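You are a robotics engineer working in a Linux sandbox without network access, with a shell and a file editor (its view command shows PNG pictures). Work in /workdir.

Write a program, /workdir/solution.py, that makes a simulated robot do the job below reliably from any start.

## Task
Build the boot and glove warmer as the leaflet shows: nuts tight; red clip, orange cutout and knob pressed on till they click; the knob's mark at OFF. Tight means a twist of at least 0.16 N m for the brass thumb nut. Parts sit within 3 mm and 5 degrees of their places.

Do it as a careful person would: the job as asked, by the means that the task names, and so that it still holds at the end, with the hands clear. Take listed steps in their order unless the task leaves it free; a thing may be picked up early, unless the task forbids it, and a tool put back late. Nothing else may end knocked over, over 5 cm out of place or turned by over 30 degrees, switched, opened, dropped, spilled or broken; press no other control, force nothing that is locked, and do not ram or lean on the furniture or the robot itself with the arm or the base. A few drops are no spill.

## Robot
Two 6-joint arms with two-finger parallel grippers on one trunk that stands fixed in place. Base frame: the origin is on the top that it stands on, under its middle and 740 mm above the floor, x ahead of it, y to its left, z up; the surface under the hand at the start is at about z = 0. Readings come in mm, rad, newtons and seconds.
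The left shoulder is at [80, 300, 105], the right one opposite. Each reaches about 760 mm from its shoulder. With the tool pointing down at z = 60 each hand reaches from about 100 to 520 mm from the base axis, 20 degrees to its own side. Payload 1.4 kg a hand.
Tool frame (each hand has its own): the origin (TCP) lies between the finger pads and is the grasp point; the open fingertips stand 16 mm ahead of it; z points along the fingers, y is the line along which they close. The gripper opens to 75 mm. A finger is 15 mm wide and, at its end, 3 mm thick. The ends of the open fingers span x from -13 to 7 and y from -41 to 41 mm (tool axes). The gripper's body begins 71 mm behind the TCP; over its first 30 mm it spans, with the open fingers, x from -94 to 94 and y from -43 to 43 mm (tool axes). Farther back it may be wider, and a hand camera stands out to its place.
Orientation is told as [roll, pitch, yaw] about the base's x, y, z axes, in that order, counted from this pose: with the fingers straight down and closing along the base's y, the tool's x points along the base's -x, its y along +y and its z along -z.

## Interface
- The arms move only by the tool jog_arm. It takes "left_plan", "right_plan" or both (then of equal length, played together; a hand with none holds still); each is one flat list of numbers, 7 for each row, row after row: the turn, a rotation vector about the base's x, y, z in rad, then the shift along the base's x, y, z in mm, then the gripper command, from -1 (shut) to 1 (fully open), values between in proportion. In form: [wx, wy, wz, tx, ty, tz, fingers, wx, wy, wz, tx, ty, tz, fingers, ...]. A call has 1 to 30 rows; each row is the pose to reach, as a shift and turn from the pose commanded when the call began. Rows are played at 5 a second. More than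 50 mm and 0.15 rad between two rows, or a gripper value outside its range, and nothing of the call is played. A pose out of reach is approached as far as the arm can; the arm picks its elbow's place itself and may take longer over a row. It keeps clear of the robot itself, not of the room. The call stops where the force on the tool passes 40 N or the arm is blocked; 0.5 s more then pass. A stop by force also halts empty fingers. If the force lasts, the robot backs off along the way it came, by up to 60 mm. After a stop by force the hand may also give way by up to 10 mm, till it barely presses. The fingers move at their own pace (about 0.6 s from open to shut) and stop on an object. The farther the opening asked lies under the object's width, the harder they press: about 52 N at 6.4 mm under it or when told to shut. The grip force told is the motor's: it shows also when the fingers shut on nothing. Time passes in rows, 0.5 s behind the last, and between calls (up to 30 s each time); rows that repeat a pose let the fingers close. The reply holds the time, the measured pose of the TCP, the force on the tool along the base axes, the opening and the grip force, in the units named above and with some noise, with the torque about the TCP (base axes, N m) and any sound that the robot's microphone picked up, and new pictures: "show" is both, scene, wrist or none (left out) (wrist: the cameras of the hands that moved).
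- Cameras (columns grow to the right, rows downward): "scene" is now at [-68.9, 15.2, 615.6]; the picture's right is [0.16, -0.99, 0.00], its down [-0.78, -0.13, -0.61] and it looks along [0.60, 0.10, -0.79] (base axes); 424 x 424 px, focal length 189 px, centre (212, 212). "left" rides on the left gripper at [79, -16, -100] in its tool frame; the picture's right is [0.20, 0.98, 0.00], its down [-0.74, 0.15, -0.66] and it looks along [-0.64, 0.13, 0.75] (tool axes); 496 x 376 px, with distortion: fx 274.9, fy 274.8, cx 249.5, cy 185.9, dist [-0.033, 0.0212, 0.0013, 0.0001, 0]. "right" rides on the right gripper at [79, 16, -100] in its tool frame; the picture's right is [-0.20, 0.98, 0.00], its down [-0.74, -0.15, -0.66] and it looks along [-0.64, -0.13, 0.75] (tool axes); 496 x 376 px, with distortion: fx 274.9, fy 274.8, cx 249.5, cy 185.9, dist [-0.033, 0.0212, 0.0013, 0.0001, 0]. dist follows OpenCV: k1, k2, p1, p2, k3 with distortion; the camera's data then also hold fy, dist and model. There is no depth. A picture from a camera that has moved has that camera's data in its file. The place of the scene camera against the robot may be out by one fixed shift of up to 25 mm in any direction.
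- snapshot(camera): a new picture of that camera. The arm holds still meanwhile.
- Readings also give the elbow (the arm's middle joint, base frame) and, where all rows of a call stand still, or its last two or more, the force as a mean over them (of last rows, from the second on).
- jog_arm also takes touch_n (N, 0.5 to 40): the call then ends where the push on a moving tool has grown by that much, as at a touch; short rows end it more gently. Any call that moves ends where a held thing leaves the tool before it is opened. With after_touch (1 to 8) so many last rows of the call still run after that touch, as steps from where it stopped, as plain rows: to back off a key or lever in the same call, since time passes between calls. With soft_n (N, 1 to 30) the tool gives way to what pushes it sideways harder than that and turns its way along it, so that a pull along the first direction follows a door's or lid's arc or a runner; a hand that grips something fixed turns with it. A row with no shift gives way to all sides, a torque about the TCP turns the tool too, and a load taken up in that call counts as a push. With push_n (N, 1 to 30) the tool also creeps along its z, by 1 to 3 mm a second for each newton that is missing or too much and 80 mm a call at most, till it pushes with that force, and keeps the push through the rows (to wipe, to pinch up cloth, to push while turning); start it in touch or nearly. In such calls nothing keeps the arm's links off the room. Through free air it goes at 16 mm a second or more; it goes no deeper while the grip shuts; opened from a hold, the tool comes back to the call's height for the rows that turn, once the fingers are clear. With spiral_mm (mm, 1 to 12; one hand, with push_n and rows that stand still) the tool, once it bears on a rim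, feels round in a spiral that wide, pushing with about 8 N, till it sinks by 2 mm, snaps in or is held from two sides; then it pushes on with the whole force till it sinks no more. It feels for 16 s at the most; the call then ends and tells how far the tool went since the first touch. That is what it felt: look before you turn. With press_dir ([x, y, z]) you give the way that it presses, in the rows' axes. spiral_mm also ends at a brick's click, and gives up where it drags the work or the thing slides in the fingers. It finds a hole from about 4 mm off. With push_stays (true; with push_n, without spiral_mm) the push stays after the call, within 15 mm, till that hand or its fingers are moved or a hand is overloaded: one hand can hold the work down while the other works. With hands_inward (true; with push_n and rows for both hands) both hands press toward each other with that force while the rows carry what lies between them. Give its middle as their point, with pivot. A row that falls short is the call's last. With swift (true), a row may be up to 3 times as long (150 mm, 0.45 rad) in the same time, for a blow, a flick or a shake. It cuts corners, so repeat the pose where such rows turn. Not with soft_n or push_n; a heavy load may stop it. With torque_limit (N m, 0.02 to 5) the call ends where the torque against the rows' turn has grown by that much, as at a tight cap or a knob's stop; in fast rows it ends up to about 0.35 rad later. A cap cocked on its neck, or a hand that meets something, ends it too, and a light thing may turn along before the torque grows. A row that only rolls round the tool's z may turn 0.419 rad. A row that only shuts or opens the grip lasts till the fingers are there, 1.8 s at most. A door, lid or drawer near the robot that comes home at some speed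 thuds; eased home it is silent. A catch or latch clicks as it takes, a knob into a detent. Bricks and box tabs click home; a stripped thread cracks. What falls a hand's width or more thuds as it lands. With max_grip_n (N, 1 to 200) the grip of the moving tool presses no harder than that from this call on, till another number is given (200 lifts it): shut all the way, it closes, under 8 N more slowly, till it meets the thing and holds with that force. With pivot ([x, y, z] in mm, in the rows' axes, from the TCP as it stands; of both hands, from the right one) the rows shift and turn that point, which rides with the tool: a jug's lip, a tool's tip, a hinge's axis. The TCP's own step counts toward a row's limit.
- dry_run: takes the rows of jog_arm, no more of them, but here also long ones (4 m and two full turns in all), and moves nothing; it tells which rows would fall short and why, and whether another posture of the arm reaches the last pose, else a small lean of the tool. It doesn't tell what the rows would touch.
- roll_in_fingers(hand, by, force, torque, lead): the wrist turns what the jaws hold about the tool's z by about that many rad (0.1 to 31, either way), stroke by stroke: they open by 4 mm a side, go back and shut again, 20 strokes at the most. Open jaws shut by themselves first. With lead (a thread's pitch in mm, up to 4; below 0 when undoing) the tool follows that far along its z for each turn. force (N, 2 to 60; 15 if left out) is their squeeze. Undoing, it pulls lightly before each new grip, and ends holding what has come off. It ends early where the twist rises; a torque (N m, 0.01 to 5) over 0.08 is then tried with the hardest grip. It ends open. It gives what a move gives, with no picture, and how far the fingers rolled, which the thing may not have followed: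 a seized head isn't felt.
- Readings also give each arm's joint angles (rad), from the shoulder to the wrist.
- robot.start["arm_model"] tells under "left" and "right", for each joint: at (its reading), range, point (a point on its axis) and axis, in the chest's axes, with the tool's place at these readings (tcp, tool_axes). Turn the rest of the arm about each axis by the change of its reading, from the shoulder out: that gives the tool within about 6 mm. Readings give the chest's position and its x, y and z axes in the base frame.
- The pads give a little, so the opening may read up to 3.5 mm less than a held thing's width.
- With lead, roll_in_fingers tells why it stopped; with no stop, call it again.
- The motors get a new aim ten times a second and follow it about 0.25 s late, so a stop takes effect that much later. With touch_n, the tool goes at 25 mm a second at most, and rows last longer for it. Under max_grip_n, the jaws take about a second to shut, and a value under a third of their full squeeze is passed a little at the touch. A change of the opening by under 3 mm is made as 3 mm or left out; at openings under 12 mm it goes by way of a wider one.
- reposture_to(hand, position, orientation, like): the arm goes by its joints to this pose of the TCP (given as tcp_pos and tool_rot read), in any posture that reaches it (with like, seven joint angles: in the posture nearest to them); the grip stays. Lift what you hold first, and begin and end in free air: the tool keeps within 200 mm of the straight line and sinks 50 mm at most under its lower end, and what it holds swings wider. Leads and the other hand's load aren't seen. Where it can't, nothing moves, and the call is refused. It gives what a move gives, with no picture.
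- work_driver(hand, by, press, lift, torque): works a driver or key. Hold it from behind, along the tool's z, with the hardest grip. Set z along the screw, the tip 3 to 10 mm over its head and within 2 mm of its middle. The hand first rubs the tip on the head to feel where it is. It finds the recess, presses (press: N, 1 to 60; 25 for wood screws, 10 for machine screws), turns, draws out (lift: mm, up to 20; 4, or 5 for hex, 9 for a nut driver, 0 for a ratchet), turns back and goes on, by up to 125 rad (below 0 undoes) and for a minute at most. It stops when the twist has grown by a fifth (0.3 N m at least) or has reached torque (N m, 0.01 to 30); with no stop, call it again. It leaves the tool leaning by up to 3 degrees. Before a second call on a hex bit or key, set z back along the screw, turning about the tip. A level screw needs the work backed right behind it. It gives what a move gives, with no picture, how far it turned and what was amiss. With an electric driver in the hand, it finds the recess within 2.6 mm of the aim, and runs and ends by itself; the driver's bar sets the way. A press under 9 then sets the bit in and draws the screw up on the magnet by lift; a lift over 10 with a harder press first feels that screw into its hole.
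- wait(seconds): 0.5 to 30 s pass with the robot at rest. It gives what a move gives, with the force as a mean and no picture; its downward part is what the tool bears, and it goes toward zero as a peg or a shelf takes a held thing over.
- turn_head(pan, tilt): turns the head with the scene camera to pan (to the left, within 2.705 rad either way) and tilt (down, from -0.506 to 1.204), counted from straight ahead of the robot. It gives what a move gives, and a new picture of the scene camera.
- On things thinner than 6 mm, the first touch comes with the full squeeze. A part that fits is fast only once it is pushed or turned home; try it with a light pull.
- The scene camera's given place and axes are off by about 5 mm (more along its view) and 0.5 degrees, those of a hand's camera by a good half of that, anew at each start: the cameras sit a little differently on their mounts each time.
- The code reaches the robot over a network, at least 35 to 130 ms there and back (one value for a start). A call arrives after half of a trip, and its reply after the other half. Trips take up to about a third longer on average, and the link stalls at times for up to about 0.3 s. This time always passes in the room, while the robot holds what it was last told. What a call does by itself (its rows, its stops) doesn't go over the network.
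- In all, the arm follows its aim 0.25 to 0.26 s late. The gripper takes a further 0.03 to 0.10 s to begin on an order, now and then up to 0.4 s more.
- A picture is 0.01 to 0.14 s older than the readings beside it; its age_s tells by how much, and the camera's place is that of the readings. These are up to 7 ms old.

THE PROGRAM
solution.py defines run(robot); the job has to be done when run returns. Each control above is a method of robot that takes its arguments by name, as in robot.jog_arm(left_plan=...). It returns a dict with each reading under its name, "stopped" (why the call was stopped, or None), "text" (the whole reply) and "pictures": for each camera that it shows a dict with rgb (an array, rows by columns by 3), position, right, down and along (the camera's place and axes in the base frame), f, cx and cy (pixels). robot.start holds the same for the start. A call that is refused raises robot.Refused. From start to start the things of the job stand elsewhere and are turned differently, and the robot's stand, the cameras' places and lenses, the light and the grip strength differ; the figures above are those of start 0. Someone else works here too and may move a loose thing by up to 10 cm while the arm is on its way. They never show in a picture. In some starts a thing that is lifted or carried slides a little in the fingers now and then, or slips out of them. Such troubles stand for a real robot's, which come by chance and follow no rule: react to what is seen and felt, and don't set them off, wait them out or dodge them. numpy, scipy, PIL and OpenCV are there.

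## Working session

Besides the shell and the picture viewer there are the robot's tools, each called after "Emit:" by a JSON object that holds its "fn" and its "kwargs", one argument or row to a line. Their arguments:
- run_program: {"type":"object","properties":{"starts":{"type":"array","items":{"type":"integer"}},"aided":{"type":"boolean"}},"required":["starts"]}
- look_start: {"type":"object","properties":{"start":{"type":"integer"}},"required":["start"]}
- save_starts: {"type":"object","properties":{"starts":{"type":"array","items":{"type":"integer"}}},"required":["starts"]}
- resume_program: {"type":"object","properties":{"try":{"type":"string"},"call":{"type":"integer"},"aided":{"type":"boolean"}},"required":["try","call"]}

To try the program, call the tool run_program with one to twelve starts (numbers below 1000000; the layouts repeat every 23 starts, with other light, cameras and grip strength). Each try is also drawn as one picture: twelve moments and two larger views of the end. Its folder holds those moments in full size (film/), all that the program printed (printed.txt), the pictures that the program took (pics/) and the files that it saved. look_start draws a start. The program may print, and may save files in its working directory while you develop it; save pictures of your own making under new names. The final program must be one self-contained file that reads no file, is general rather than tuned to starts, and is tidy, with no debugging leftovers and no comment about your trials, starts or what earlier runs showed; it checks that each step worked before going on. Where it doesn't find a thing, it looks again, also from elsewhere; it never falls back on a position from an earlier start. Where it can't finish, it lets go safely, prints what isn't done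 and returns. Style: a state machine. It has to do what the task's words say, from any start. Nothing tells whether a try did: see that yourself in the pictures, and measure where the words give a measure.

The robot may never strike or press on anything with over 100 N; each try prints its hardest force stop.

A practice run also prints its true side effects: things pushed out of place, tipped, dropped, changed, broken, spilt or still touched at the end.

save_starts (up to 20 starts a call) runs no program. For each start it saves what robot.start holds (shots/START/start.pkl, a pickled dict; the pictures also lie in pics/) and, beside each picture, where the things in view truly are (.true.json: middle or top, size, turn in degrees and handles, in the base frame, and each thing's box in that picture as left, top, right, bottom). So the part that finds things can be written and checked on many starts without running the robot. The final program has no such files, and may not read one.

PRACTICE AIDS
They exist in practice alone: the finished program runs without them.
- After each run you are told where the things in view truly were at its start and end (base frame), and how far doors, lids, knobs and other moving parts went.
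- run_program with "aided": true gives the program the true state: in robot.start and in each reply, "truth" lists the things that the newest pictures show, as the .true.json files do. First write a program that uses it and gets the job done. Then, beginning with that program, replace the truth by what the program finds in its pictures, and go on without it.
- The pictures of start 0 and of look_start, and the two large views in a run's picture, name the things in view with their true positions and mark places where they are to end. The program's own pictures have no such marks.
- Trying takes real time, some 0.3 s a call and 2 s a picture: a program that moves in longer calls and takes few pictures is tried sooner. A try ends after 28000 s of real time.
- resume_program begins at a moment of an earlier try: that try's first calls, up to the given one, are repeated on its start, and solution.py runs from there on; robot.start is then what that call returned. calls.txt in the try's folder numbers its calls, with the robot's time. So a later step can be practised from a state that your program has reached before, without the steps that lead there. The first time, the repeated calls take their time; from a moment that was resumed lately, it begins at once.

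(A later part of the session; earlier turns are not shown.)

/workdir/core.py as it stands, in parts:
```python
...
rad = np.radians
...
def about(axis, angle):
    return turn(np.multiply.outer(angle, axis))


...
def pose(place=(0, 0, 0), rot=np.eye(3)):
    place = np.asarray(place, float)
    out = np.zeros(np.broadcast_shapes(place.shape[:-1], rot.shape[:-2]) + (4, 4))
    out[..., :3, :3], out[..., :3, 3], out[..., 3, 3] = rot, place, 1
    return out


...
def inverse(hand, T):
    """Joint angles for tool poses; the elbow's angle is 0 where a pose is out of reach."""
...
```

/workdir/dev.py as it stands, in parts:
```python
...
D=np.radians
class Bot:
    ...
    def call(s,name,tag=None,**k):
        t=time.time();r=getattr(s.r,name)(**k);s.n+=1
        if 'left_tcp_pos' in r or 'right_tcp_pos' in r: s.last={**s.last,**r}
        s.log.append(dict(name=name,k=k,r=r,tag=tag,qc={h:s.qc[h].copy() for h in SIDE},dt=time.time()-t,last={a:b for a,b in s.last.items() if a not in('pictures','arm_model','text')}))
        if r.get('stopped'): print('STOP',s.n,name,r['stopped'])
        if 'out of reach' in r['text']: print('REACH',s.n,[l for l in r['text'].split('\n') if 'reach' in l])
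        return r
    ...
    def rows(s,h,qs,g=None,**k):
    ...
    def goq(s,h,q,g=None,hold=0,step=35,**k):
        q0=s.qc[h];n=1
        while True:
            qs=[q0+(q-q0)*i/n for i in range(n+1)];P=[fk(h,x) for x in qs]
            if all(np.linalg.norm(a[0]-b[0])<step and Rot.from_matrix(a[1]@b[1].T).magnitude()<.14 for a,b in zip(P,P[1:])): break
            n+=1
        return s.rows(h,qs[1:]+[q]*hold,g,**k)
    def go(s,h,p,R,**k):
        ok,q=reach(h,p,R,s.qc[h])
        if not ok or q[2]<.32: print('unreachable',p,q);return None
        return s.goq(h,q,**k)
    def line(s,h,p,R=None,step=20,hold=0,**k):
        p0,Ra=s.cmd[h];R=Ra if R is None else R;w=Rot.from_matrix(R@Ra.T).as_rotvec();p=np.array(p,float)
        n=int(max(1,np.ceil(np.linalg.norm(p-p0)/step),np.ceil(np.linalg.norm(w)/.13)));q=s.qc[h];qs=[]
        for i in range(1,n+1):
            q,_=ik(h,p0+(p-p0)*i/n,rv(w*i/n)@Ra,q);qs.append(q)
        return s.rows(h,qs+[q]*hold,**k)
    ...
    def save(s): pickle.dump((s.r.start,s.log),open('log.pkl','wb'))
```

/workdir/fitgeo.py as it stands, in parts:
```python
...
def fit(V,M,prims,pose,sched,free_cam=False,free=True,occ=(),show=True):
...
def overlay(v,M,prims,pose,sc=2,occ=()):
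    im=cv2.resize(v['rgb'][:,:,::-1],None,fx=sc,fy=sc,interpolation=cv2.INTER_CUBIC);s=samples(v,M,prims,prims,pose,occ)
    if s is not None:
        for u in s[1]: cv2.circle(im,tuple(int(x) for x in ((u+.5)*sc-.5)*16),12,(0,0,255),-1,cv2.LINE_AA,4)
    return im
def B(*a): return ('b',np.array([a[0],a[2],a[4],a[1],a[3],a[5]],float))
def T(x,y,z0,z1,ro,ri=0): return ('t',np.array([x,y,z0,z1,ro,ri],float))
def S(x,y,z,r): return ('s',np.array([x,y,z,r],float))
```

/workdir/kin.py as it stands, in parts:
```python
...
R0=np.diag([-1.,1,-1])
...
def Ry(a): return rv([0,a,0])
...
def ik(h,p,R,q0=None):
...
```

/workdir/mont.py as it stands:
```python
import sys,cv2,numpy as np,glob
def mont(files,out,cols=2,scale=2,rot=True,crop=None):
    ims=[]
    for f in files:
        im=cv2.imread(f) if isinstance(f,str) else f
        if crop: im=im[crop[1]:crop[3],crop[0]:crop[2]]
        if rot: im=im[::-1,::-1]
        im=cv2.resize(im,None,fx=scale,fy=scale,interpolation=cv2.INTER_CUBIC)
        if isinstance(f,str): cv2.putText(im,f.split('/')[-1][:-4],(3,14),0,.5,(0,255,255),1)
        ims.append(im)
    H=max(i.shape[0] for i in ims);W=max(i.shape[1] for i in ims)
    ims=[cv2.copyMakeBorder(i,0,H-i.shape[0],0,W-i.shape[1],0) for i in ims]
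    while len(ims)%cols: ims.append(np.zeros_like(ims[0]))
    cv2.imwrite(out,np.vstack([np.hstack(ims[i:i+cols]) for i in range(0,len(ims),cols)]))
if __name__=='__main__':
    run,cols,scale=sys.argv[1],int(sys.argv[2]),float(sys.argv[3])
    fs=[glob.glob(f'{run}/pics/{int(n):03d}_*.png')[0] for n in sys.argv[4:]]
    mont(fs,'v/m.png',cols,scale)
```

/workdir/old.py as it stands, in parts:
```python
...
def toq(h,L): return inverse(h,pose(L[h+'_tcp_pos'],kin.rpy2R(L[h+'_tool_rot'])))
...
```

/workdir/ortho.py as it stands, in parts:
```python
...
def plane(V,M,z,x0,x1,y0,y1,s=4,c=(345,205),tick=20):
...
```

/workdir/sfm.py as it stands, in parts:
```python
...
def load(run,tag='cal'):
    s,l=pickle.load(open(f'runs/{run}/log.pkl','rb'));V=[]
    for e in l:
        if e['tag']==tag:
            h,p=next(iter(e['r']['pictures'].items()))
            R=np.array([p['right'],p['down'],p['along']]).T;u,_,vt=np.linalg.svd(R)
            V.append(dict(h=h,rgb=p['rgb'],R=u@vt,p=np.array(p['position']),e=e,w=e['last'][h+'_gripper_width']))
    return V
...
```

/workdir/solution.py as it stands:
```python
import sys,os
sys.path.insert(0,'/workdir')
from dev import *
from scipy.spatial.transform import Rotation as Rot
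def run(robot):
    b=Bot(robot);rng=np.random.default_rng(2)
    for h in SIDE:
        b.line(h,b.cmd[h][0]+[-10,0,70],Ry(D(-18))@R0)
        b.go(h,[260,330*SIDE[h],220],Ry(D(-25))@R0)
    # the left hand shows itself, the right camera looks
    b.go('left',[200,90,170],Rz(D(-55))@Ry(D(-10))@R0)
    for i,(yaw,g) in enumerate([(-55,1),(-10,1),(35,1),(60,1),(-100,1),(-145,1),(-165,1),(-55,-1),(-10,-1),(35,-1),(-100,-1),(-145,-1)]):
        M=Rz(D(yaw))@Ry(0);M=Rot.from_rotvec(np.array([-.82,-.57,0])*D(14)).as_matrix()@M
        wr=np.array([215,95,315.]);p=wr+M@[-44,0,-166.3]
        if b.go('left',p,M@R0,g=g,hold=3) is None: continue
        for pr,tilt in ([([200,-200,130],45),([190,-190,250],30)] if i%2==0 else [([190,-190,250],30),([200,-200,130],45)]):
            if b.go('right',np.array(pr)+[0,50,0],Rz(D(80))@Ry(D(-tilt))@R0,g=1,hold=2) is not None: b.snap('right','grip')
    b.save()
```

View /workdir/v/m.png

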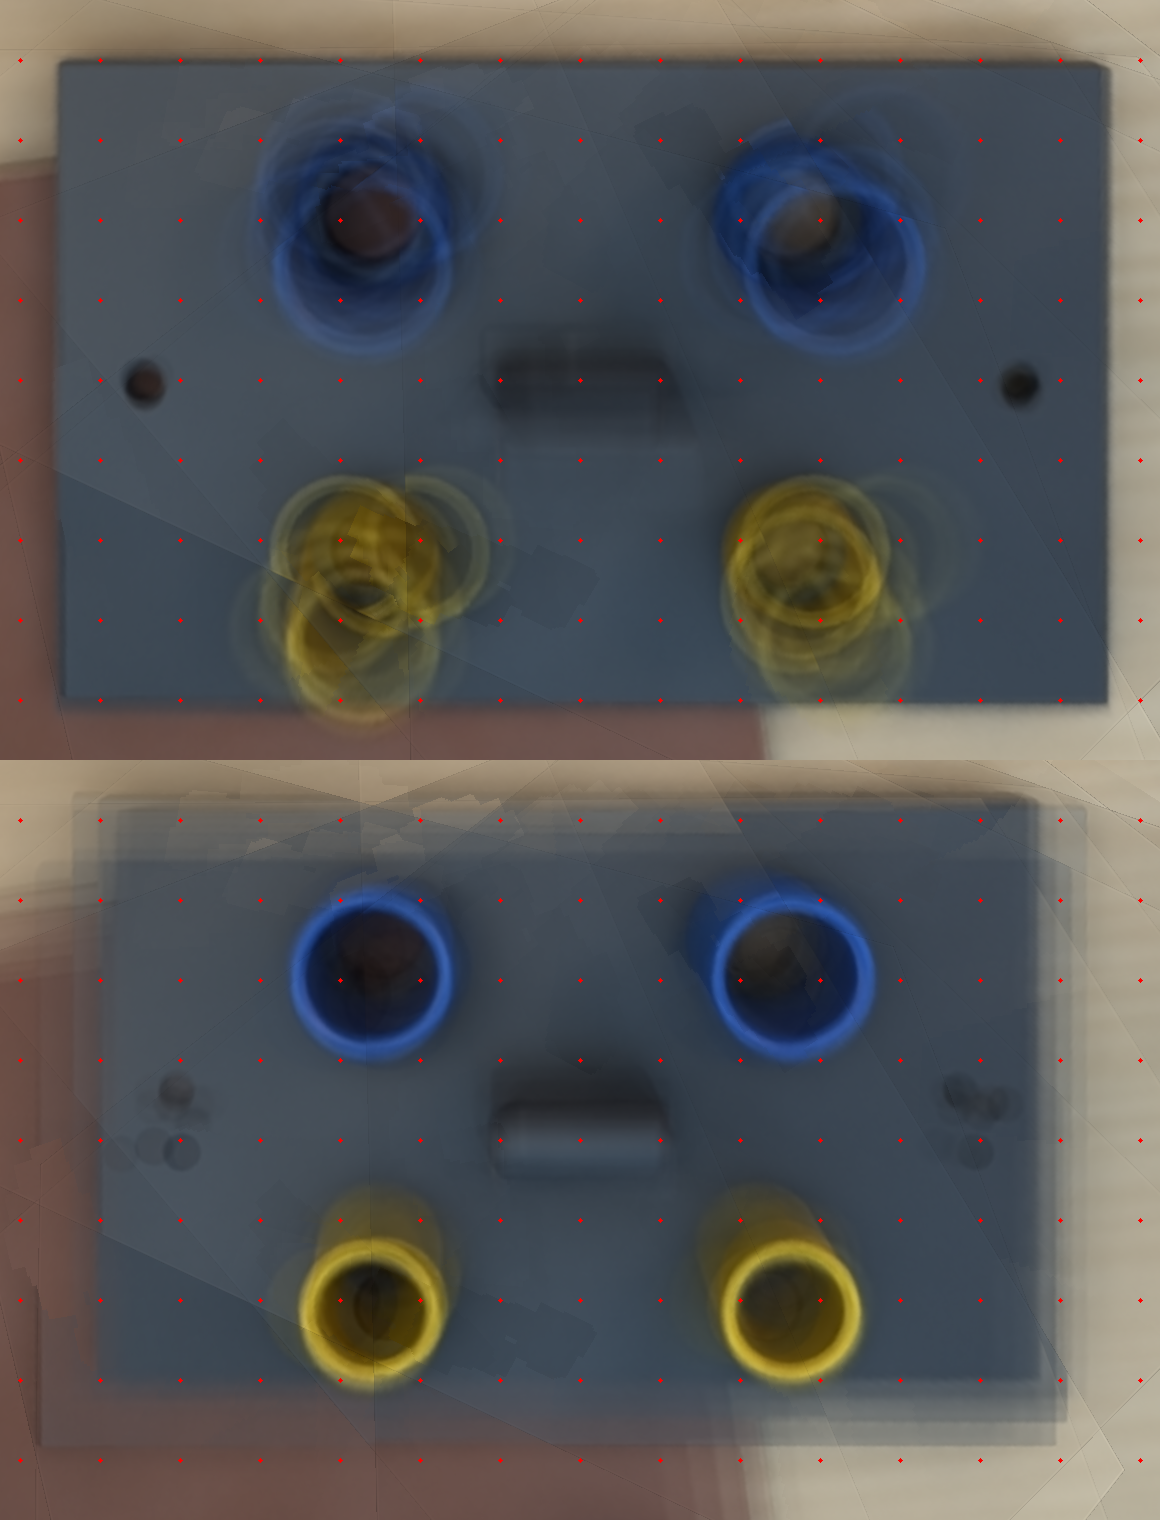

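```bash
cd /workdir && cat > e3.py <<'E'
import pickle,numpy as np,cv2
from core import about,Z,rad
from fitgeo import *
from mont import mont
V,M=pickle.load(open('v6.pkl','rb'))
pr=[B(-80,80,-130,130,0,4),B(-7,7,-22,22,4,32)]+[T(42,s*52,4,24,20,16.6) for s in(1,-1)]+[T(-42,s*52,4,24,17.3,13.6) for s in(1,-1)]+[T(0,s*108,3.99,4,5) for s in(1,-1)]
W=V[52:67];P=(about(Z,rad(172)),np.array([261,396,6.]))
pr,P=fit(W,M,pr,P,[(5,'o'),(4,'c'),(3,'c'),(2,'c'),(2,'c'),(2,'p'),(2,'c'),(1.5,'p'),(1.5,'c'),(1.5,'p')],show=False)
ims=[overlay(v,M,pr,P,3)[200:,200:-200] for v in [W[0],W[12]]]
mont(ims,'v/m.png',1,1)
for name,c,yaw,pr,sel in [('fan',(446,-179,6),0,[T(0,0,0,2,28),T(0,0,26,28,28,20),T(0,0,2,28,8,3.6)],range(12,44)),
  ('nut',(460,-443,0),0,[T(0,0,5,16,15,4.2),T(0,0,0,5,10)],range(12,44)),
  ('knob',(285,-195,6),0,[T(0,0,0,19,14)],range(12,44)),
  ('clip',(490,-79,6),0,[T(0,0,0,12,8)],range(0,44)),
  ('heater',(455,-275,6),0,[B(-28,28,-12,12,0,40),B(-25,25,-12.05,12.05,3,37)],range(12,44)),
  ('green',(455,-330,6),0,[B(-28,28,-6,6,0,46),B(-24,24,-6.05,6.05,4,42)],range(12,44)),
  ('yellow',(285,-285,6),0,[T(0,0,0,38,17),S(0,0,35,17)],range(12,44)),
  ('blue',(408,388,6),0,[T(0,0,0,36,20),S(0,0,32,20)],range(52,75)),
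  ('long',(421,293,6),0,[T(0,0,0,150,16,13)],range(67,75)),
  ('short',(496,279,6),0,[T(0,0,0,90,13,10)],range(67,75)),
  ]:
    print(name);P=(about(Z,rad(yaw)),np.array(c,float));W=[V[i] for i in sel]
    pr,P=fit(W,M,pr,P,[(5,'o'),(3,'o'),(3,'c'),(2,'c'),(2,'p'),(1.5,'c'),(1.5,'p')],show=False);print(P[1])
E
python3 e3.py
```

```text
b  -79.98  -130.08    -0.33?   80.10   129.98     4.08 
b   -6.59   -21.37     4.81?    6.97    21.56    30.46 
t   41.96    51.99     4.88    24.07    19.87    16.42 
t   41.97   -52.03     4.93    23.99    19.91    16.47 
t  -42.03    52.03     4.86    23.86    16.99    13.46 
t  -42.06   -52.05     4.82    23.73    16.98    13.43 
t   -0.03   108.09     4.26     4.26     4.91     0.00?
t   -0.03  -108.04     4.34?    4.34?    4.76     0.00?
fan
t    0.00    -0.00     1.36     1.59    28.17     0.00?
t    0.03    -0.01    26.89    27.81    28.07    19.85 
t    0.00     0.00     2.77?   27.89     8.67     3.75 
[ 446.11 -179.03    6.  ]
nut
t    0.00    -0.05     5.12    15.87    14.85     4.20 
t   -0.08?   -0.36?    0.09?    5.00?    9.77?    0.00?
[ 459.98 -443.3     0.  ]
knob
t    0.00    -0.00     0.62    18.61    13.96     0.00?
[ 284.86 -195.19    6.  ]
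clip
t    0.09     0.04     0.50?   11.57     7.86     0.00?
[489.68 -79.13   6.  ]
heater
b  -27.98   -11.90     0.04    27.97    12.00    39.89 
b  -25.00?  -12.05?    3.00?   25.00?   12.05?   37.00?
[ 455.04 -274.78    6.  ]
green
b  -27.98    -5.99     0.24    28.01     6.01    45.90 
b  -24.00?   -6.05?    4.00?   24.00?    6.05?   42.00?
[ 455.27 -329.98    6.  ]
yellow
t   -0.04    -0.04     0.40    37.69    17.02     0.00?
s   -0.14    -0.06    35.25?   17.06 
[ 284.35 -285.19    6.  ]
blue
t    0.00     0.02    -0.20    34.98    19.93     0.00?
s    0.12     0.02    33.04?   19.88 
[408.15 387.83   6.  ]
long
t    0.01     0.06     0.21   150.11    16.02    13.18 
[421.47 293.59   6.  ]
short
t    0.04     0.03    -0.11?   90.01    13.01     9.96 
[496.77 279.33   6.  ]
```

View /workdir/v/m.png

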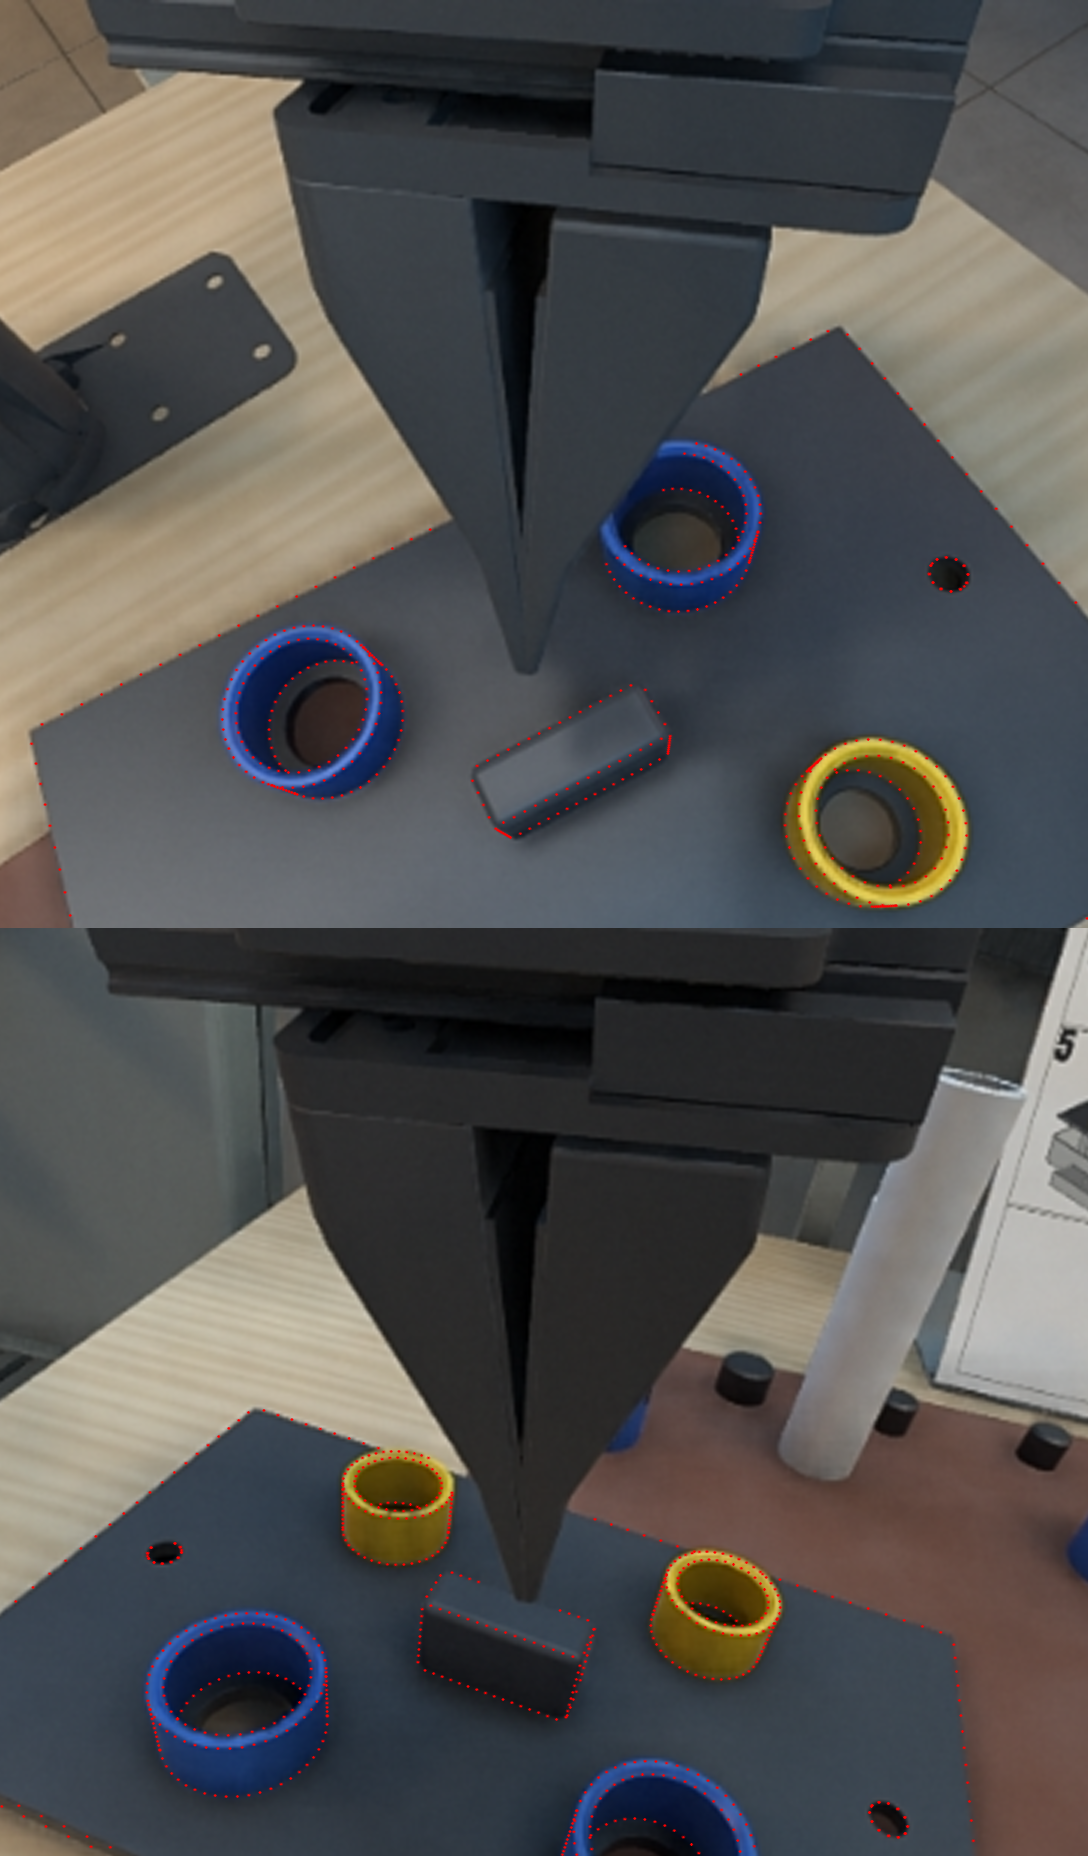

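```bash
cd /workdir && cat > e4.py <<'E'
import pickle,numpy as np,cv2
from fitgeo import *
V,M=pickle.load(open('v6.pkl','rb'))
W=V[44:75]
a=plane(W,M,22,20,220,0,480,3,c=(345,5))
b=plane(V,M,0,-480,330,-560,560,1.28,c=(345,5),tick=100)
w=min(a.shape[1],b.shape[1])
cv2.imwrite('v/m.png',np.vstack([a[:,:w],b[:,:w]]))
E
python3 e4.py; grep -l leaflet shots/*/pics/*.true.json | head -3; python3 - <<'E'
import pickle
s,l=pickle.load(open('/workdir/runs/004_start0/log.pkl','rb')) if __import__('os').path.exists('/workdir/runs/004_start0/log.pkl') else (None,None)
print(s and s.keys())
E
ls runs/004_start0 runs/004_start0/pics runs/002_start1/pics
```

```text
dict_keys(['stopped', 'text', 'clock', 'left_tcp_pos', 'left_tool_rot', 'left_force', 'left_moment', 'left_gripper_width', 'left_gripper_force', 'left_joint angles', 'left_elbow', 'right_tcp_pos', 'right_tool_rot', 'right_force', 'right_moment', 'right_gripper_width', 'right_gripper_force', 'right_joint angles', 'right_elbow', 'chest position', 'chest axes', 'head pan, tilt', 'truth', 'pictures', 'arm_model'])
runs/002_start1/pics:
000_left.json
000_left.png
000_right.json
000_right.png
000_scene.json
000_scene.png

runs/004_start0:
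calls.txt
film
film.png
log.pkl
pics
printed.txt
solution.py

runs/004_start0/pics:
000_left.json
000_left.png
000_right.json
000_right.png
000_scene.json
000_scene.png
005_scene.json
005_scene.png
007_right.json
007_right.png
009_right.json
009_right.png
012_right.json
012_right.png
014_right.json
014_right.png
016_right.json
016_right.png
018_right.json
018_right.png
021_right.json
021_right.png
023_right.json
023_right.png
025_right.json
025_right.png
027_right.json
027_right.png
030_right.json
030_right.png
032_right.json
032_right.png
034_right.json
034_right.png
037_right.json
037_right.png
039_right.json
039_right.png
041_right.json
041_right.png
044_right.json
044_right.png/workdir/ortho.py:12: RuntimeWarning: overflow encountered in cast
  uv,z=proj(v,P);uv=uv.astype(np.float32)
```

View /workdir/v/m.png

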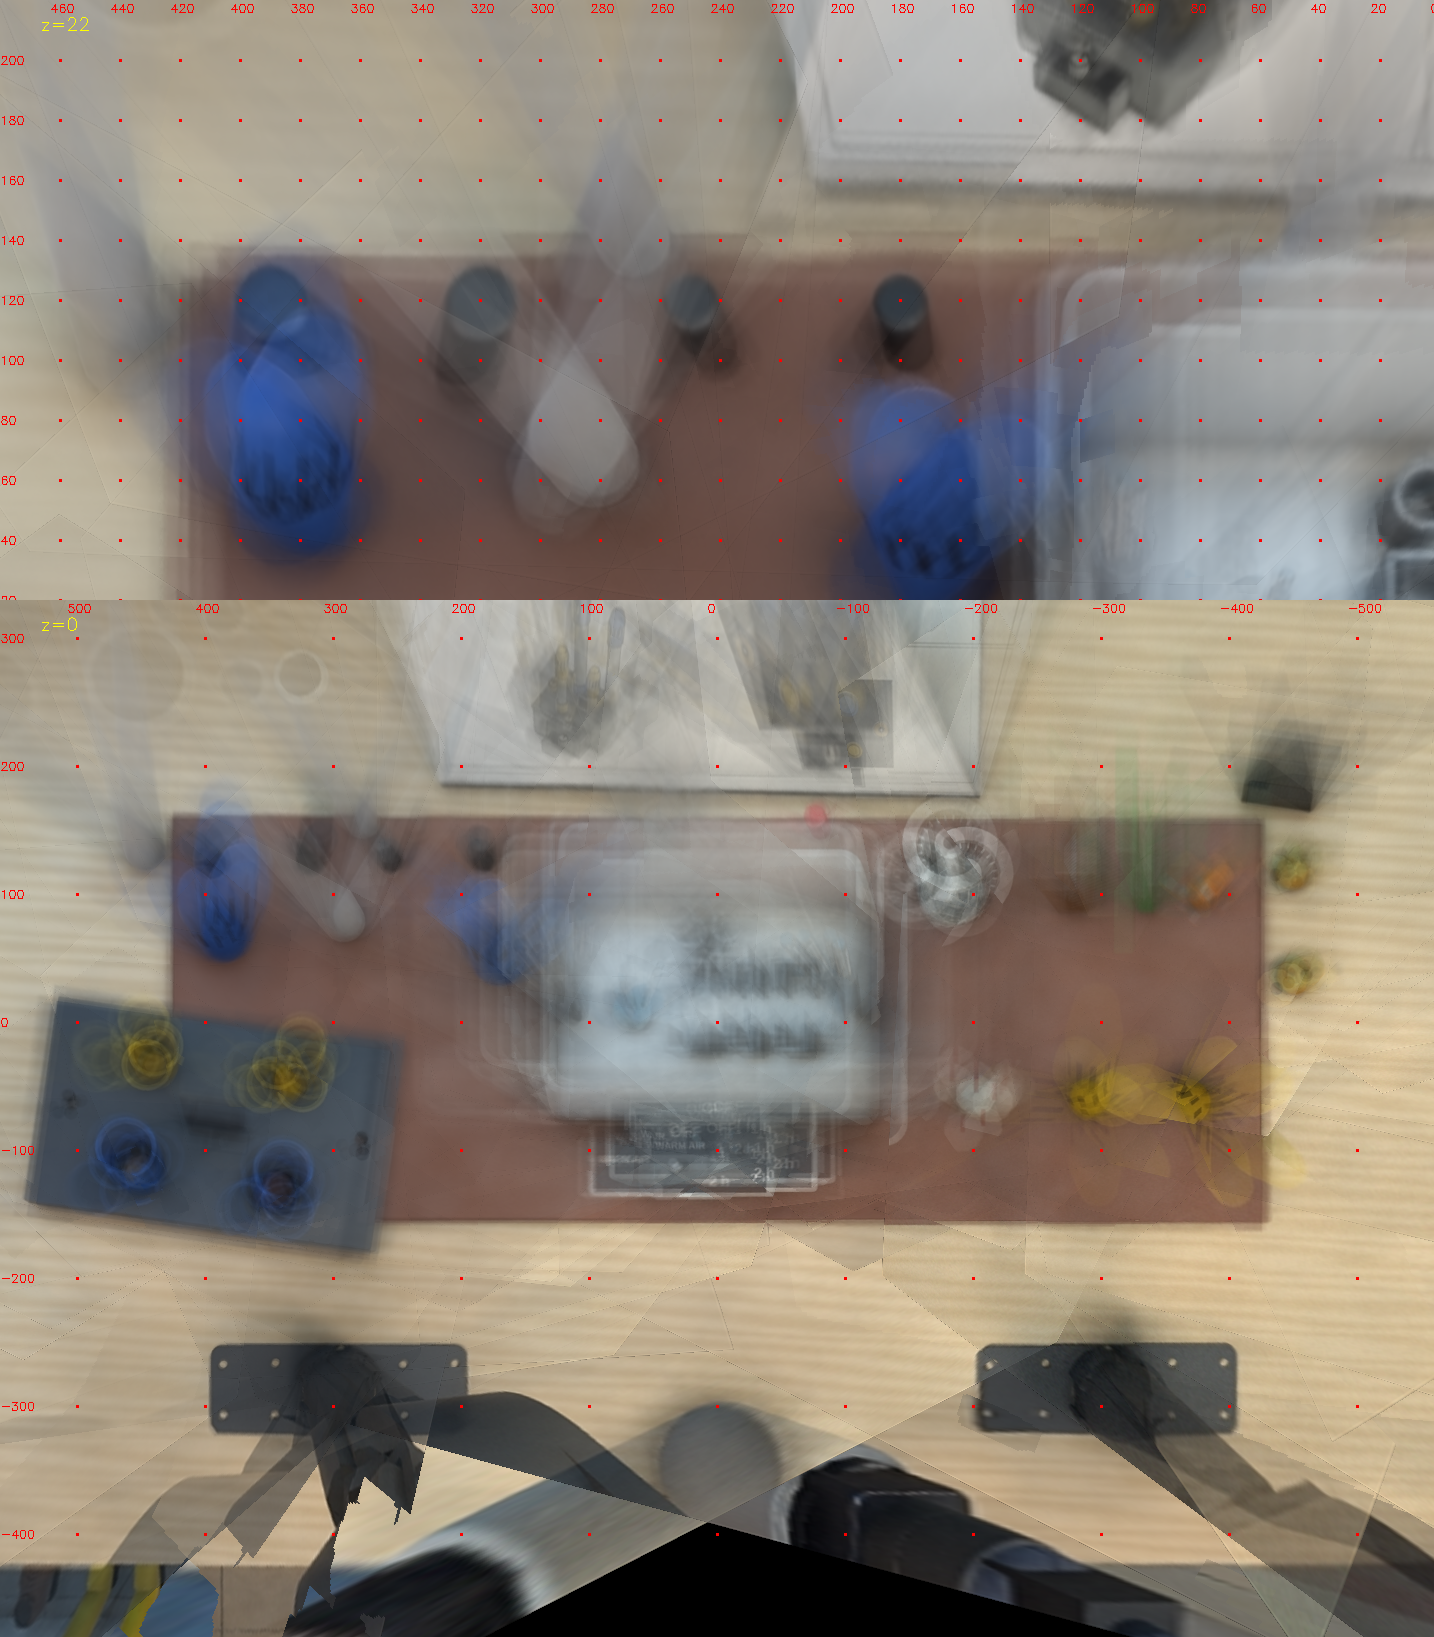

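```bash
cd /workdir && cat runs/005_start5/solution.py; cat > e5.py <<'E'
from old import *
s,l=pickle.load(open('runs/005_start5/log.pkl','rb'))
h='left'
for n,e in enumerate(l):
    if e['name']!='jog_arm': continue
    q=toq(h,e['last']);qc=inverse(h,pose(*kin.fk(h,e['qc'][h])))
    if n<75: print(n,len(e['k'][h+'_plan'])//7,(qc*1000).round(0),((q-qc)*1000).round(1),e['last'][h+'_force'],e['last']['clock'])
print(l[3]['r']['text'])
E
python3 e5.py
```

```text
import sys,os
sys.path.insert(0,'/workdir')
from dev import *
def run(robot):
    b=Bot(robot);h='left';rng=np.random.default_rng(0);t0=time.time()
    b.line(h,b.cmd[h][0]+[0,0,45])
    b.go(h,[230,330,190],Rz(D(0))@Ry(D(-15))@R0)
    b.go(h,[300,205,150],Rz(D(0))@Ry(D(-5))@R0,hold=2)
    q0=b.qc[h].copy()
    for a in [.02,.04,.035,.03,.025,.02,.015,.01,.005,0,-.005,-.01,-.02,-.04,-.03,-.02,-.015,-.01,-.005,0,.005,.01,.015,.02,0]:
        b.rows(h,[q0+a*np.array([1,1,-1,1,1,1])],tag='fric')
    b.call('wait',seconds=2,tag='fric')
    print(time.time()-t0)
    n=0
    while n<60:
        yaw=rng.uniform(-110,70);tilt=rng.uniform(-20,20);side=rng.uniform(-15,15)
        R=Rz(D(yaw))@Ry(D(-tilt))@Rx(D(side))@R0
        d=R@np.array([-.42,.1,.9]);tgt=np.array([rng.uniform(300,370),rng.uniform(150,260),20])
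        cam=tgt-d*rng.uniform(220,340);p=cam-R@[79,-16,-100]
        ok,q=reach(h,p,R,q0)
        if not ok or q[2]<.4 or p[2]<135 or p[1]>300 or p[0]>420 or np.any(q<LO+.05) or np.any(q>HI-.05): continue
        path=[fk(h,b.qc[h]+(q-b.qc[h])*t)[0] for t in np.linspace(0,1,10)]
        if min(x[2] for x in path)<130 or max(x[1] for x in path)>310: continue
        b.goq(h,q,g=[1,-1,0][n%3],hold=2);b.snap(h,'cal');n+=1
    print(time.time()-t0)
    b.save()
0 3 [ 696.  110. 1572. 1463.    3. -692.] [ -0.6  -5.2   9.7 -11.5   0.7   1.6] [-2.4, -1.9, -2.8] 1.2
1 6 [ 175. -405. 1868. 1420.  -45. -169.] [  8.   22.2 -30.   12.    3.2  -9.9] [2.3, 2.5, 2.0] 3.0
2 7 [-339.   32. 1682. 1345.   29.  338.] [-0.4 -5.1  3.5 15.1 -4.7  0.7] [-1.6, 1.2, 0.0] 5.0
3 1 [-359.   52. 1662. 1365.   49.  358.] [  6.5  -6.7   5.2  -0.6 -12.7  -8.1] [0.3, 1.6, -0.3] 5.8
4 1 [-379.   72. 1642. 1385.   69.  378.] [  6.6  -8.6   8.9 -11.4 -13.   -8.7] [-0.7, -0.1, -0.6] 6.6
5 1 [-374.   67. 1647. 1380.   64.  373.] [ 1.7 -3.3  4.  -6.8 -8.  -3.9] [-1.0, 0.5, -0.6] 7.4
6 1 [-369.   62. 1652. 1375.   59.  368.] [-3.3  1.7 -1.  -1.8 -3.   1.1] [-0.7, 0.3, -0.2] 8.2
7 1 [-364.   57. 1657. 1370.   54.  363.] [-4.   6.8 -6.1  2.5  0.1  4.8] [-0.2, -0.5, -1.0] 9.0
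8 1 [-359.   52. 1662. 1365.   49.  358.] [ -4.1   9.7 -10.1   8.    4.    6.9] [1.2, -1.1, 0.6] 9.8
9 1 [-354.   47. 1667. 1360.   44.  353.] [  0.2  16.  -11.3   9.6   2.6   5.6] [3.5, -2.1, 2.7] 10.6
10 1 [-349.   42. 1672. 1355.   39.  348.] [ -3.9  16.7 -10.5  12.5   6.3   4.7] [4.1, -1.5, 2.4] 11.4
11 1 [-344.   37. 1677. 1350.   34.  343.] [-6.2 10.3 -7.2 11.5  7.2  9.7] [2.6, -1.1, 1.7] 12.2
12 1 [-339.   32. 1682. 1345.   29.  338.] [ -5.2  14.9 -10.4  13.   12.5   8.7] [2.2, -1.2, 0.6] 12.9
13 1 [-334.   27. 1687. 1340.   24.  333.] [ -3.   16.2 -12.   12.7   7.8  -0.6] [4.9, -1.4, 2.2] 13.7
14 1 [-329.   22. 1692. 1335.   19.  328.] [-2.9 11.  -5.1 10.2  5.2  3.1] [2.7, -2.0, 1.3] 14.5
15 1 [-319.   12. 1702. 1325.    9.  318.] [-8.7 13.3 -7.3 12.7 12.3 11.7] [3.7, -2.9, 2.8] 15.3
16 1 [-299.   -8. 1722. 1305.  -11.  298.] [-8.7 14.1 -6.8 11.  10.4  8.3] [3.7, -1.8, 2.0] 16.1
17 1 [-309.    2. 1712. 1315.   -1.  308.] [-1.   5.2  2.5  2.1  2.1 -1.3] [2.0, -0.2, 1.6] 16.9
18 1 [-319.   12. 1702. 1325.    9.  318.] [ 6.4 -5.4 11.9 -6.7 -7.8 -9.8] [-0.6, 0.0, -0.1] 17.7
19 1 [-324.   17. 1697. 1330.   14.  323.] [ 3.7 -6.7  9.7 -9.7 -6.9 -4.2] [-2.6, 0.9, -2.5] 18.5
20 1 [-329.   22. 1692. 1335.   19.  328.] [  5.7  -9.5   9.5 -10.2  -7.2  -9.2] [-1.8, 2.2, -2.7] 19.3
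21 1 [-334.   27. 1687. 1340.   24.  333.] [  8.5 -10.4  12.1 -14.9 -12.6 -12. ] [-3.0, 1.7, -1.9] 20.1
22 1 [-339.   32. 1682. 1345.   29.  338.] [  2.8 -10.5  13.9 -18.9  -8.7  -3.2] [-2.4, 1.1, -2.2] 20.9
23 1 [-344.   37. 1677. 1350.   34.  343.] [  5.4  -6.5  11.6 -18.   -9.9  -7.6] [-0.4, 0.7, -0.7] 21.7
24 1 [-349.   42. 1672. 1355.   39.  348.] [  4.7  -8.7  10.9 -12.9  -6.9  -2.8] [-3.9, 2.6, -1.9] 22.5
25 1 [-354.   47. 1667. 1360.   44.  353.] [  5.3 -10.6  15.4 -18.8  -7.2  -7.3] [-2.3, 1.7, -1.6] 23.3
26 1 [-359.   52. 1662. 1365.   49.  358.] [ 4.9 -2.8  4.1 -7.4 -9.  -6.5] [-4.1, 2.2, -3.6] 24.2
27 1 [-339.   32. 1682. 1345.   29.  338.] [ -7.5  15.1 -14.3   9.4   6.8   9.8] [4.1, -2.9, 2.0] 25.0
29 5 [-118.  179. 1547. 1420. -206.  368.] [ -6.  -11.3   8.4 -13.    8.4  -3.2] [-3.9, -0.3, -2.4] 29.2
31 9 [-194. -496. 1896. 1441. -105. -327.] [  2.1  12.5 -16.9  -8.8  -7.1   8.3] [1.7, 0.0, 1.0] 31.7
33 6 [-572.  -40. 1619. 1394.  103.  -45.] [-0.4 -4.7  5.8 10.7 -3.1 -0.4] [-1.9, 1.9, -1.9] 33.6
35 14 [-595. -315. 1841. 1354.  321. 1504.] [  9.9  11.3  -9.1  10.1 -11.1 -12.3] [2.2, -0.6, 1.6] 37.1
37 5 [-739. -217. 1732. 1433.  256. 1295.] [  6.2  -8.3  11.9 -11.8   6.    2.2] [0.0, 1.3, -1.9] 38.8
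39 13 [-685.  158. 1627. 1367.  249. -157.] [-2.1 -8.2  5.7 13.   3.2  6.4] [-2.8, 0.4, -0.8] 42.1
41 15 [ -16.  -36. 1691. 1452. -271.  910.] [ -1.6  15.2 -11.9  -8.1   4.   -6.6] [2.6, -0.2, 1.9] 45.8
43 5 [-202.  -97. 1681. 1448.  -44.  826.] [ 5.5  9.2  0.9 -3.5 -5.9  3.2] [1.7, 0.1, -0.8] 47.5
45 10 [-852. -386. 1914. 1379.  278.  459.] [  9.1   6.8  -5.3   8.1 -11.7   0.7] [2.3, -2.0, 2.1] 50.1
47 12 [-284.  177. 1583. 1304.  -28. 1134.] [  0.2 -18.9  17.6  10.    8.3 -10.5] [-3.0, 0.2, -1.5] 53.2
49 5 [  34.  126. 1694. 1321. -257.  767.] [-14.5   6.1   1.2  -9.2  10.9  18.2] [2.5, -1.1, 0.7] 54.9
51 14 [-433. -272. 1922. 1205.  -37. -234.] [  7.3  11.6  -7.3  11.2 -10.4   7.6] [1.3, -0.1, 1.9] 58.4
53 16 [-271. -126. 1888. 1277.   48. 1419.] [ -2.4  -9.3  10.5 -11.3  -5.9  -5.1] [-1.2, 0.7, -1.4] 62.3
55 10 [-266. -262. 2012. 1038.  -98.  389.] [-0.3 10.8 -9.8 11.8  7.9  9.6] [2.7, -1.2, 1.7] 65.0
57 5 [-317. -383. 1820. 1396.   21.  709.] [ 24.1  19.1  -1.8 -12.3 -16.7 -24.6] [1.3, 0.6, -2.1] 66.7
59 6 [-308. -198. 1712. 1382.  -32. 1202.] [  7.2  -0.8  -1.1   5.7   6.5 -14.3] [-1.4, 0.4, -1.0] 68.6
61 11 [-819.   20. 1736. 1346.  336.  593.] [  9.1 -13.4  -1.5   7.  -10.9   2.4] [-0.4, 1.6, 0.9] 71.5
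63 8 [-268.  109. 1626. 1469.    7.  714.] [ -4.4  -7.5   5.9 -10.1   7.2  -3. ] [-2.6, -0.7, -2.0] 73.8
65 5 [-176.  233. 1477. 1467. -205.  450.] [ -0.8 -10.4   1.6  -0.1   7.7   7.6] [-3.2, 0.1, -2.5] 75.5
67 5 [-485.    6. 1550. 1440.  -39. 1045.] [  7.8   8.4  -9.4  12.1  -9.3 -13.1] [1.6, 0.0, 0.8] 77.2
69 12 [-658. -614. 2118. 1289.  214.  -22.] [  8.3   3.2 -14.7  16.9 -11.7   3.1] [1.0, 0.7, 0.8] 80.3
71 9 [-572.  166. 1601. 1363.  172. -927.] [ -2.6 -11.3   9.7  -9.3   6.4   2.8] [-2.6, 2.3, -2.3] 82.8
73 6 [-443.  -47. 1769. 1241.  -62. -735.] [ -7.4  14.6 -12.   15.8  11.2  -8.1] [2.3, -1.1, 1.0] 84.7
clock: 5.8
left_tcp_pos: [298.3, 202.7, 150.6]
left_tool_rot: [0.012, -0.073, -0.002]
left_force: [0.3, 1.6, -0.3]
left_moment: [-0.05, 0.01, -0.05]
left_gripper_width: 75.0
left_gripper_force: 0.0
left_joint angles: [0.353, 0.045, 0.0, 1.667, 1.365, 1.607, 0.349]
left_elbow: [90.0, 289.2, 368.9]
right_tcp_pos: [398.9, -294.4, 121.1]
right_tool_rot: [0.009, 0.019, -0.002]
right_force: [0.3, 0.3, 0.0]
right_moment: [0.0, -0.02, 0.04]
right_gripper_width: 75.0
right_gripper_force: 0.0
right_joint angles: [0.01, 0.454, 0.0, 1.285, 1.422, 1.56, 0.012]
right_elbow: [196.0, -299.0, 342.0]
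left joints allow a turn about the tool's z of: [2.618, -1.745]
chest position: [0.2, 0.0, 105.0]
chest axes: [[1.0, 0.0, 0.0], [0.0, 1.0, 0.0], [0.0, 0.0, 1.0]]
head pan, tilt: [0.435, 0.97]
```

```bash
cd /workdir && cat > solution.py <<'E'
import sys,os
sys.path.insert(0,'/workdir')
from dev import *
def run(robot):
    b=Bot(robot);h='right';rng=np.random.default_rng(0)
    b.line(h,b.cmd[h][0]+[-20,0,15])
    b.go(h,[300,-330,150],Ry(D(-12))@R0,hold=2)
    q0=b.qc[h].copy()
    def err(q): return (ik(h,*b.pose(h),q)[0]-q)*1000
    sg=np.array([.7,1,-1,1,1,1])
    for name,amps in [('alt30-5',np.linspace(30,5,12)*(-1)**np.arange(12)),('alt45-10',np.linspace(45,10,16)*(-1)**np.arange(16)),('alt20',20*(-1)**np.arange(12)),
                      ('dbl22-6',np.repeat(np.linspace(22,6,10)*(-1)**np.arange(10),2)),('dbl16-8',np.repeat(np.linspace(16,8,14)*(-1)**np.arange(14),2))]:
        E=[]
        for k in range(7):
            q=q0+rng.uniform(-.05,.05,6);b.goq(h,q)
            b.rows(h,[q+a*.001*sg for a in amps]+[q],tag=name);E.append(err(q))
        E=np.array(E);print(name,'mean',E.mean(0),'sd',E.std(0))
    E=[]
    for k in range(6):
        b.rows(h,[q0-.04*sg]);b.rows(h,[q0+.008*sg]);E.append(err(q0))
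    print('repeat\n',np.array(E))
    # pulses
    for a in [8,12,16,20,24,28,-8,-12,-16,-20,-24,-28]:
        qn=ik(h,*b.pose(h),q0)[0];b.rows(h,[qn+a*.001*sg,qn]);print('pulse',a,err(qn))
    for a in [8,10,12,14,16,18,-8,-10,-12,-14,-16,-18]:
        qn=ik(h,*b.pose(h),q0)[0];b.rows(h,[qn+a*.001*sg]*2+[qn]);print('pulse2',a,err(qn))
    # pressing on the table with shut fingers
    b.go(h,[200,-480,110],R0,g=-1);b.line(h,[200,-480,30],hold=1)
    for z in [20,15,10,5,0,-10,-20,-30,-10,10,30]:
        b.line(h,[200,-480,z],hold=2);print(z,b.last[h+'_tcp_pos'],b.last[h+'_force'],b.last[h+'_moment'],err(b.qc[h]))
    p0,Ra=b.cmd[h]
    r=b.call('jog_arm',right_plan=[x for k in range(1,11) for x in [0,0,0,0,0,-5*k,-1]],touch_n=5);print(r['text'])
    r=b.call('jog_arm',right_plan=[0,0,0,0,0,0,-1]*3);print(r['text'][:200])
    r=b.call('jog_arm',right_plan=[0,0,0,0,0,30,-1]*3);print(r['text'][:200])
    r=b.call('jog_arm',right_plan=[0,0,0,0,0,-25,-1]*3);print(r['text'][:200])
    r=b.call('jog_arm',right_plan=[0,0,0,0,0,0,-1]*20,push_n=15);print(r['text'])
    r=b.call('jog_arm',right_plan=[0,0,0,0,0,0,-1]*3);print(r['text'][:200])
    r=b.call('jog_arm',right_plan=[0,0,0,0,0,30,-1]*3);print(r['text'][:200])
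    b.save()
E
```

```text
(no output)
```

Emit:
{"fn": "run_program", "kwargs": {
  "starts": [0]
}}

```text
start 0: the program ran to its end; ended at 249 s after 128 calls; force stops 0; side effects: none; picture: runs/008_start0/film.png
truly, at the start (base frame, mm): white fan wheel middle [446.0, -179.0, 20.0], turned 9.0 degrees; copper heater block middle [455.0, -275.0, 26.0], turned -90.0 degrees; green dust filter middle [455.0, -330.0, 29.0], turned -90.0 degrees; black charcoal filter middle [519.0, -432.0, 23.0], turned -9.0 degrees; black warmer deck middle [261.0, 396.0, 22.0], turned 82.0 degrees; long air pipe middle [478.0, 452.0, 75.0], turned 67.0 degrees; blue boot nozzle middle [408.0, 388.0, 32.0], turned 70.0 degrees; short air pipe middle [496.0, 279.0, 51.0], turned 57.0 degrees; yellow glove nozzle middle [285.0, -285.0, 32.0], turned -90.0 degrees; long air pipe middle [421.0, 293.0, 81.0], turned -12.0 degrees; blue boot nozzle middle [389.0, 174.0, 32.0], turned 180.0 degrees; short air pipe middle [483.0, 45.0, 51.0], turned -63.0 degrees; yellow glove nozzle middle [285.0, -365.0, 32.0], turned -90.0 degrees; red fan clip middle [490.0, -79.0, 12.0], turned 125.0 degrees; orange thermal cutout middle [443.0, -376.0, 14.0], turned -137.0 degrees; brass thumb nut middle [460.0, -443.0, 8.0], turned 171.0 degrees
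truly, at the end (base frame, mm): white fan wheel middle [446.0, -179.0, 20.0], turned 9.0 degrees; copper heater block middle [455.0, -275.0, 26.0], turned -90.0 degrees; green dust filter middle [455.0, -330.0, 29.0], turned -90.0 degrees; black charcoal filter middle [519.0, -432.0, 23.0], turned -9.0 degrees; black warmer deck middle [261.0, 396.0, 22.0], turned 82.0 degrees; long air pipe middle [478.0, 452.0, 75.0], turned 67.0 degrees; blue boot nozzle middle [408.0, 388.0, 32.0], turned 70.0 degrees; short air pipe middle [496.0, 279.0, 51.0], turned 57.0 degrees; yellow glove nozzle middle [285.0, -285.0, 32.0], turned -90.0 degrees; long air pipe middle [421.0, 293.0, 81.0], turned -12.0 degrees; blue boot nozzle middle [389.0, 174.0, 32.0], turned 180.0 degrees; short air pipe middle [483.0, 45.0, 51.0], turned -63.0 degrees; yellow glove nozzle middle [285.0, -365.0, 32.0], turned -90.0 degrees; orange thermal cutout middle [443.0, -376.0, 14.0], turned -137.0 degrees; brass thumb nut middle [460.0, -443.0, 8.0], turned 171.0 degrees; brass thumb nut middle [379.0, -444.0, 8.0], turned 175.0 degrees
 18.2]
right_tool_rot: [-0.014, 0.01, -0.004]
right_force: [0.0, 0.5, 0.2]
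right_moment: [0.0, 0.02, 0.01]
right_gripper_width: 0.0
right_gripper_force: 40.4
right_joint angles: [-0.77, 0.037, 0.0, 2.229, 0.873, 1.588, -0.766]
right_elbow: [80.9, -321.0, 369.0]
right joints allow a turn about the tool's z of: [3.142, -1.222]
chest position: [-0.2, 0.0, 104.9]
chest axes: [[1.0, 0.0, 0.0], [0.0, 1.0, 0.0], [0.0, 0.0, 1.0]]
head pan, tilt: [0.164, 0.911]
stopped in row 5 (right hand): the force on the tool changed by as much as was asked; the commanded pose now lies on the row's line, as far along as the tool got
clock: 240.0
left_tcp_pos: [399.3, 294.6, 114.8]
left_tool_rot: [-0.011, 0.003, 0.004]
left_force: [-0.2, 0.2, 0.1]
left_mean force: [-0.19, 0.15, 0.01]
left_moment: [0.01, 0.0, 0.0]
left_gripper_widt
clock: 241.2
left_tcp_pos: [399.3, 294.6, 114.8]
left_tool_rot: [-0.011, 0.003, 0.004]
left_force: [-0.7, 0.0, 0.5]
left_mean force: [0.11, -0.01, -0.12]
left_moment: [-0.01, 0.02, -0.01]
left_gripper
clock: 242.4
left_tcp_pos: [399.3, 294.6, 114.8]
left_tool_rot: [-0.011, 0.003, 0.004]
left_force: [0.0, 0.0, 0.8]
left_mean force: [0.27, 0.02, 0.07]
left_moment: [-0.02, -0.02, 0.0]
left_gripper_wid
clock: 247.0
left_tcp_pos: [399.3, 294.6, 114.8]
left_tool_rot: [-0.011, 0.003, 0.004]
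left_force: [-0.5, 1.0, -0.2]
left_mean force: [0.01, 0.06, 0.15]
left_moment: [0.01, -0.02, -0.02]
left_gripper_width: 74.9
left_gripper_force: 0.1
left_joint angles: [0.009, 0.438, 0.0, 1.33, 1.375, 1.56, 0.012]
left_elbow: [192.0, 299.0, 344.1]
right_tcp_pos: [199.8, -480.8, 17.0]
right_tool_rot: [-0.012, 0.003, -0.002]
right_force: [0.8, -0.3, 17.5]
right_mean force: [0.8, 0.67, 14.59]
right_moment: [0.09, 0.02, 0.01]
right_gripper_width: 0.0
right_gripper_force: 40.1
right_joint angles: [-0.77, 0.04, 0.0, 2.229, 0.866, 1.583, -0.768]
right_elbow: [82.2, -321.1, 369.0]
right joints allow a turn about the tool's z of: [3.142, -1.222]
chest position: [-0.2, 0.0, 104.9]
chest axes: [[1.0, 0.0, 0.0001], [0.0, 1.0, -0.0003], [-0.0001, 0.0003, 1.0]]
head pan, tilt: [0.164, 0.911]
clock: 248.2
left_tcp_pos: [399.3, 294.6, 114.8]
left_tool_rot: [-0.011, 0.003, 0.004]
left_force: [-0.2, 0.5, -1.1]
left_mean force: [0.01, -0.08, 0.02]
left_moment: [0.0, 0.0, -0.01]
left_gripper_wi
clock: 249.4
left_tcp_pos: [399.3, 294.6, 114.8]
left_tool_rot: [-0.011, 0.003, 0.004]
left_force: [-0.7, 0.0, 0.6]
left_mean force: [-0.29, -0.02, -0.16]
left_moment: [0.02, 0.01, -0.01]
left_gripper
```

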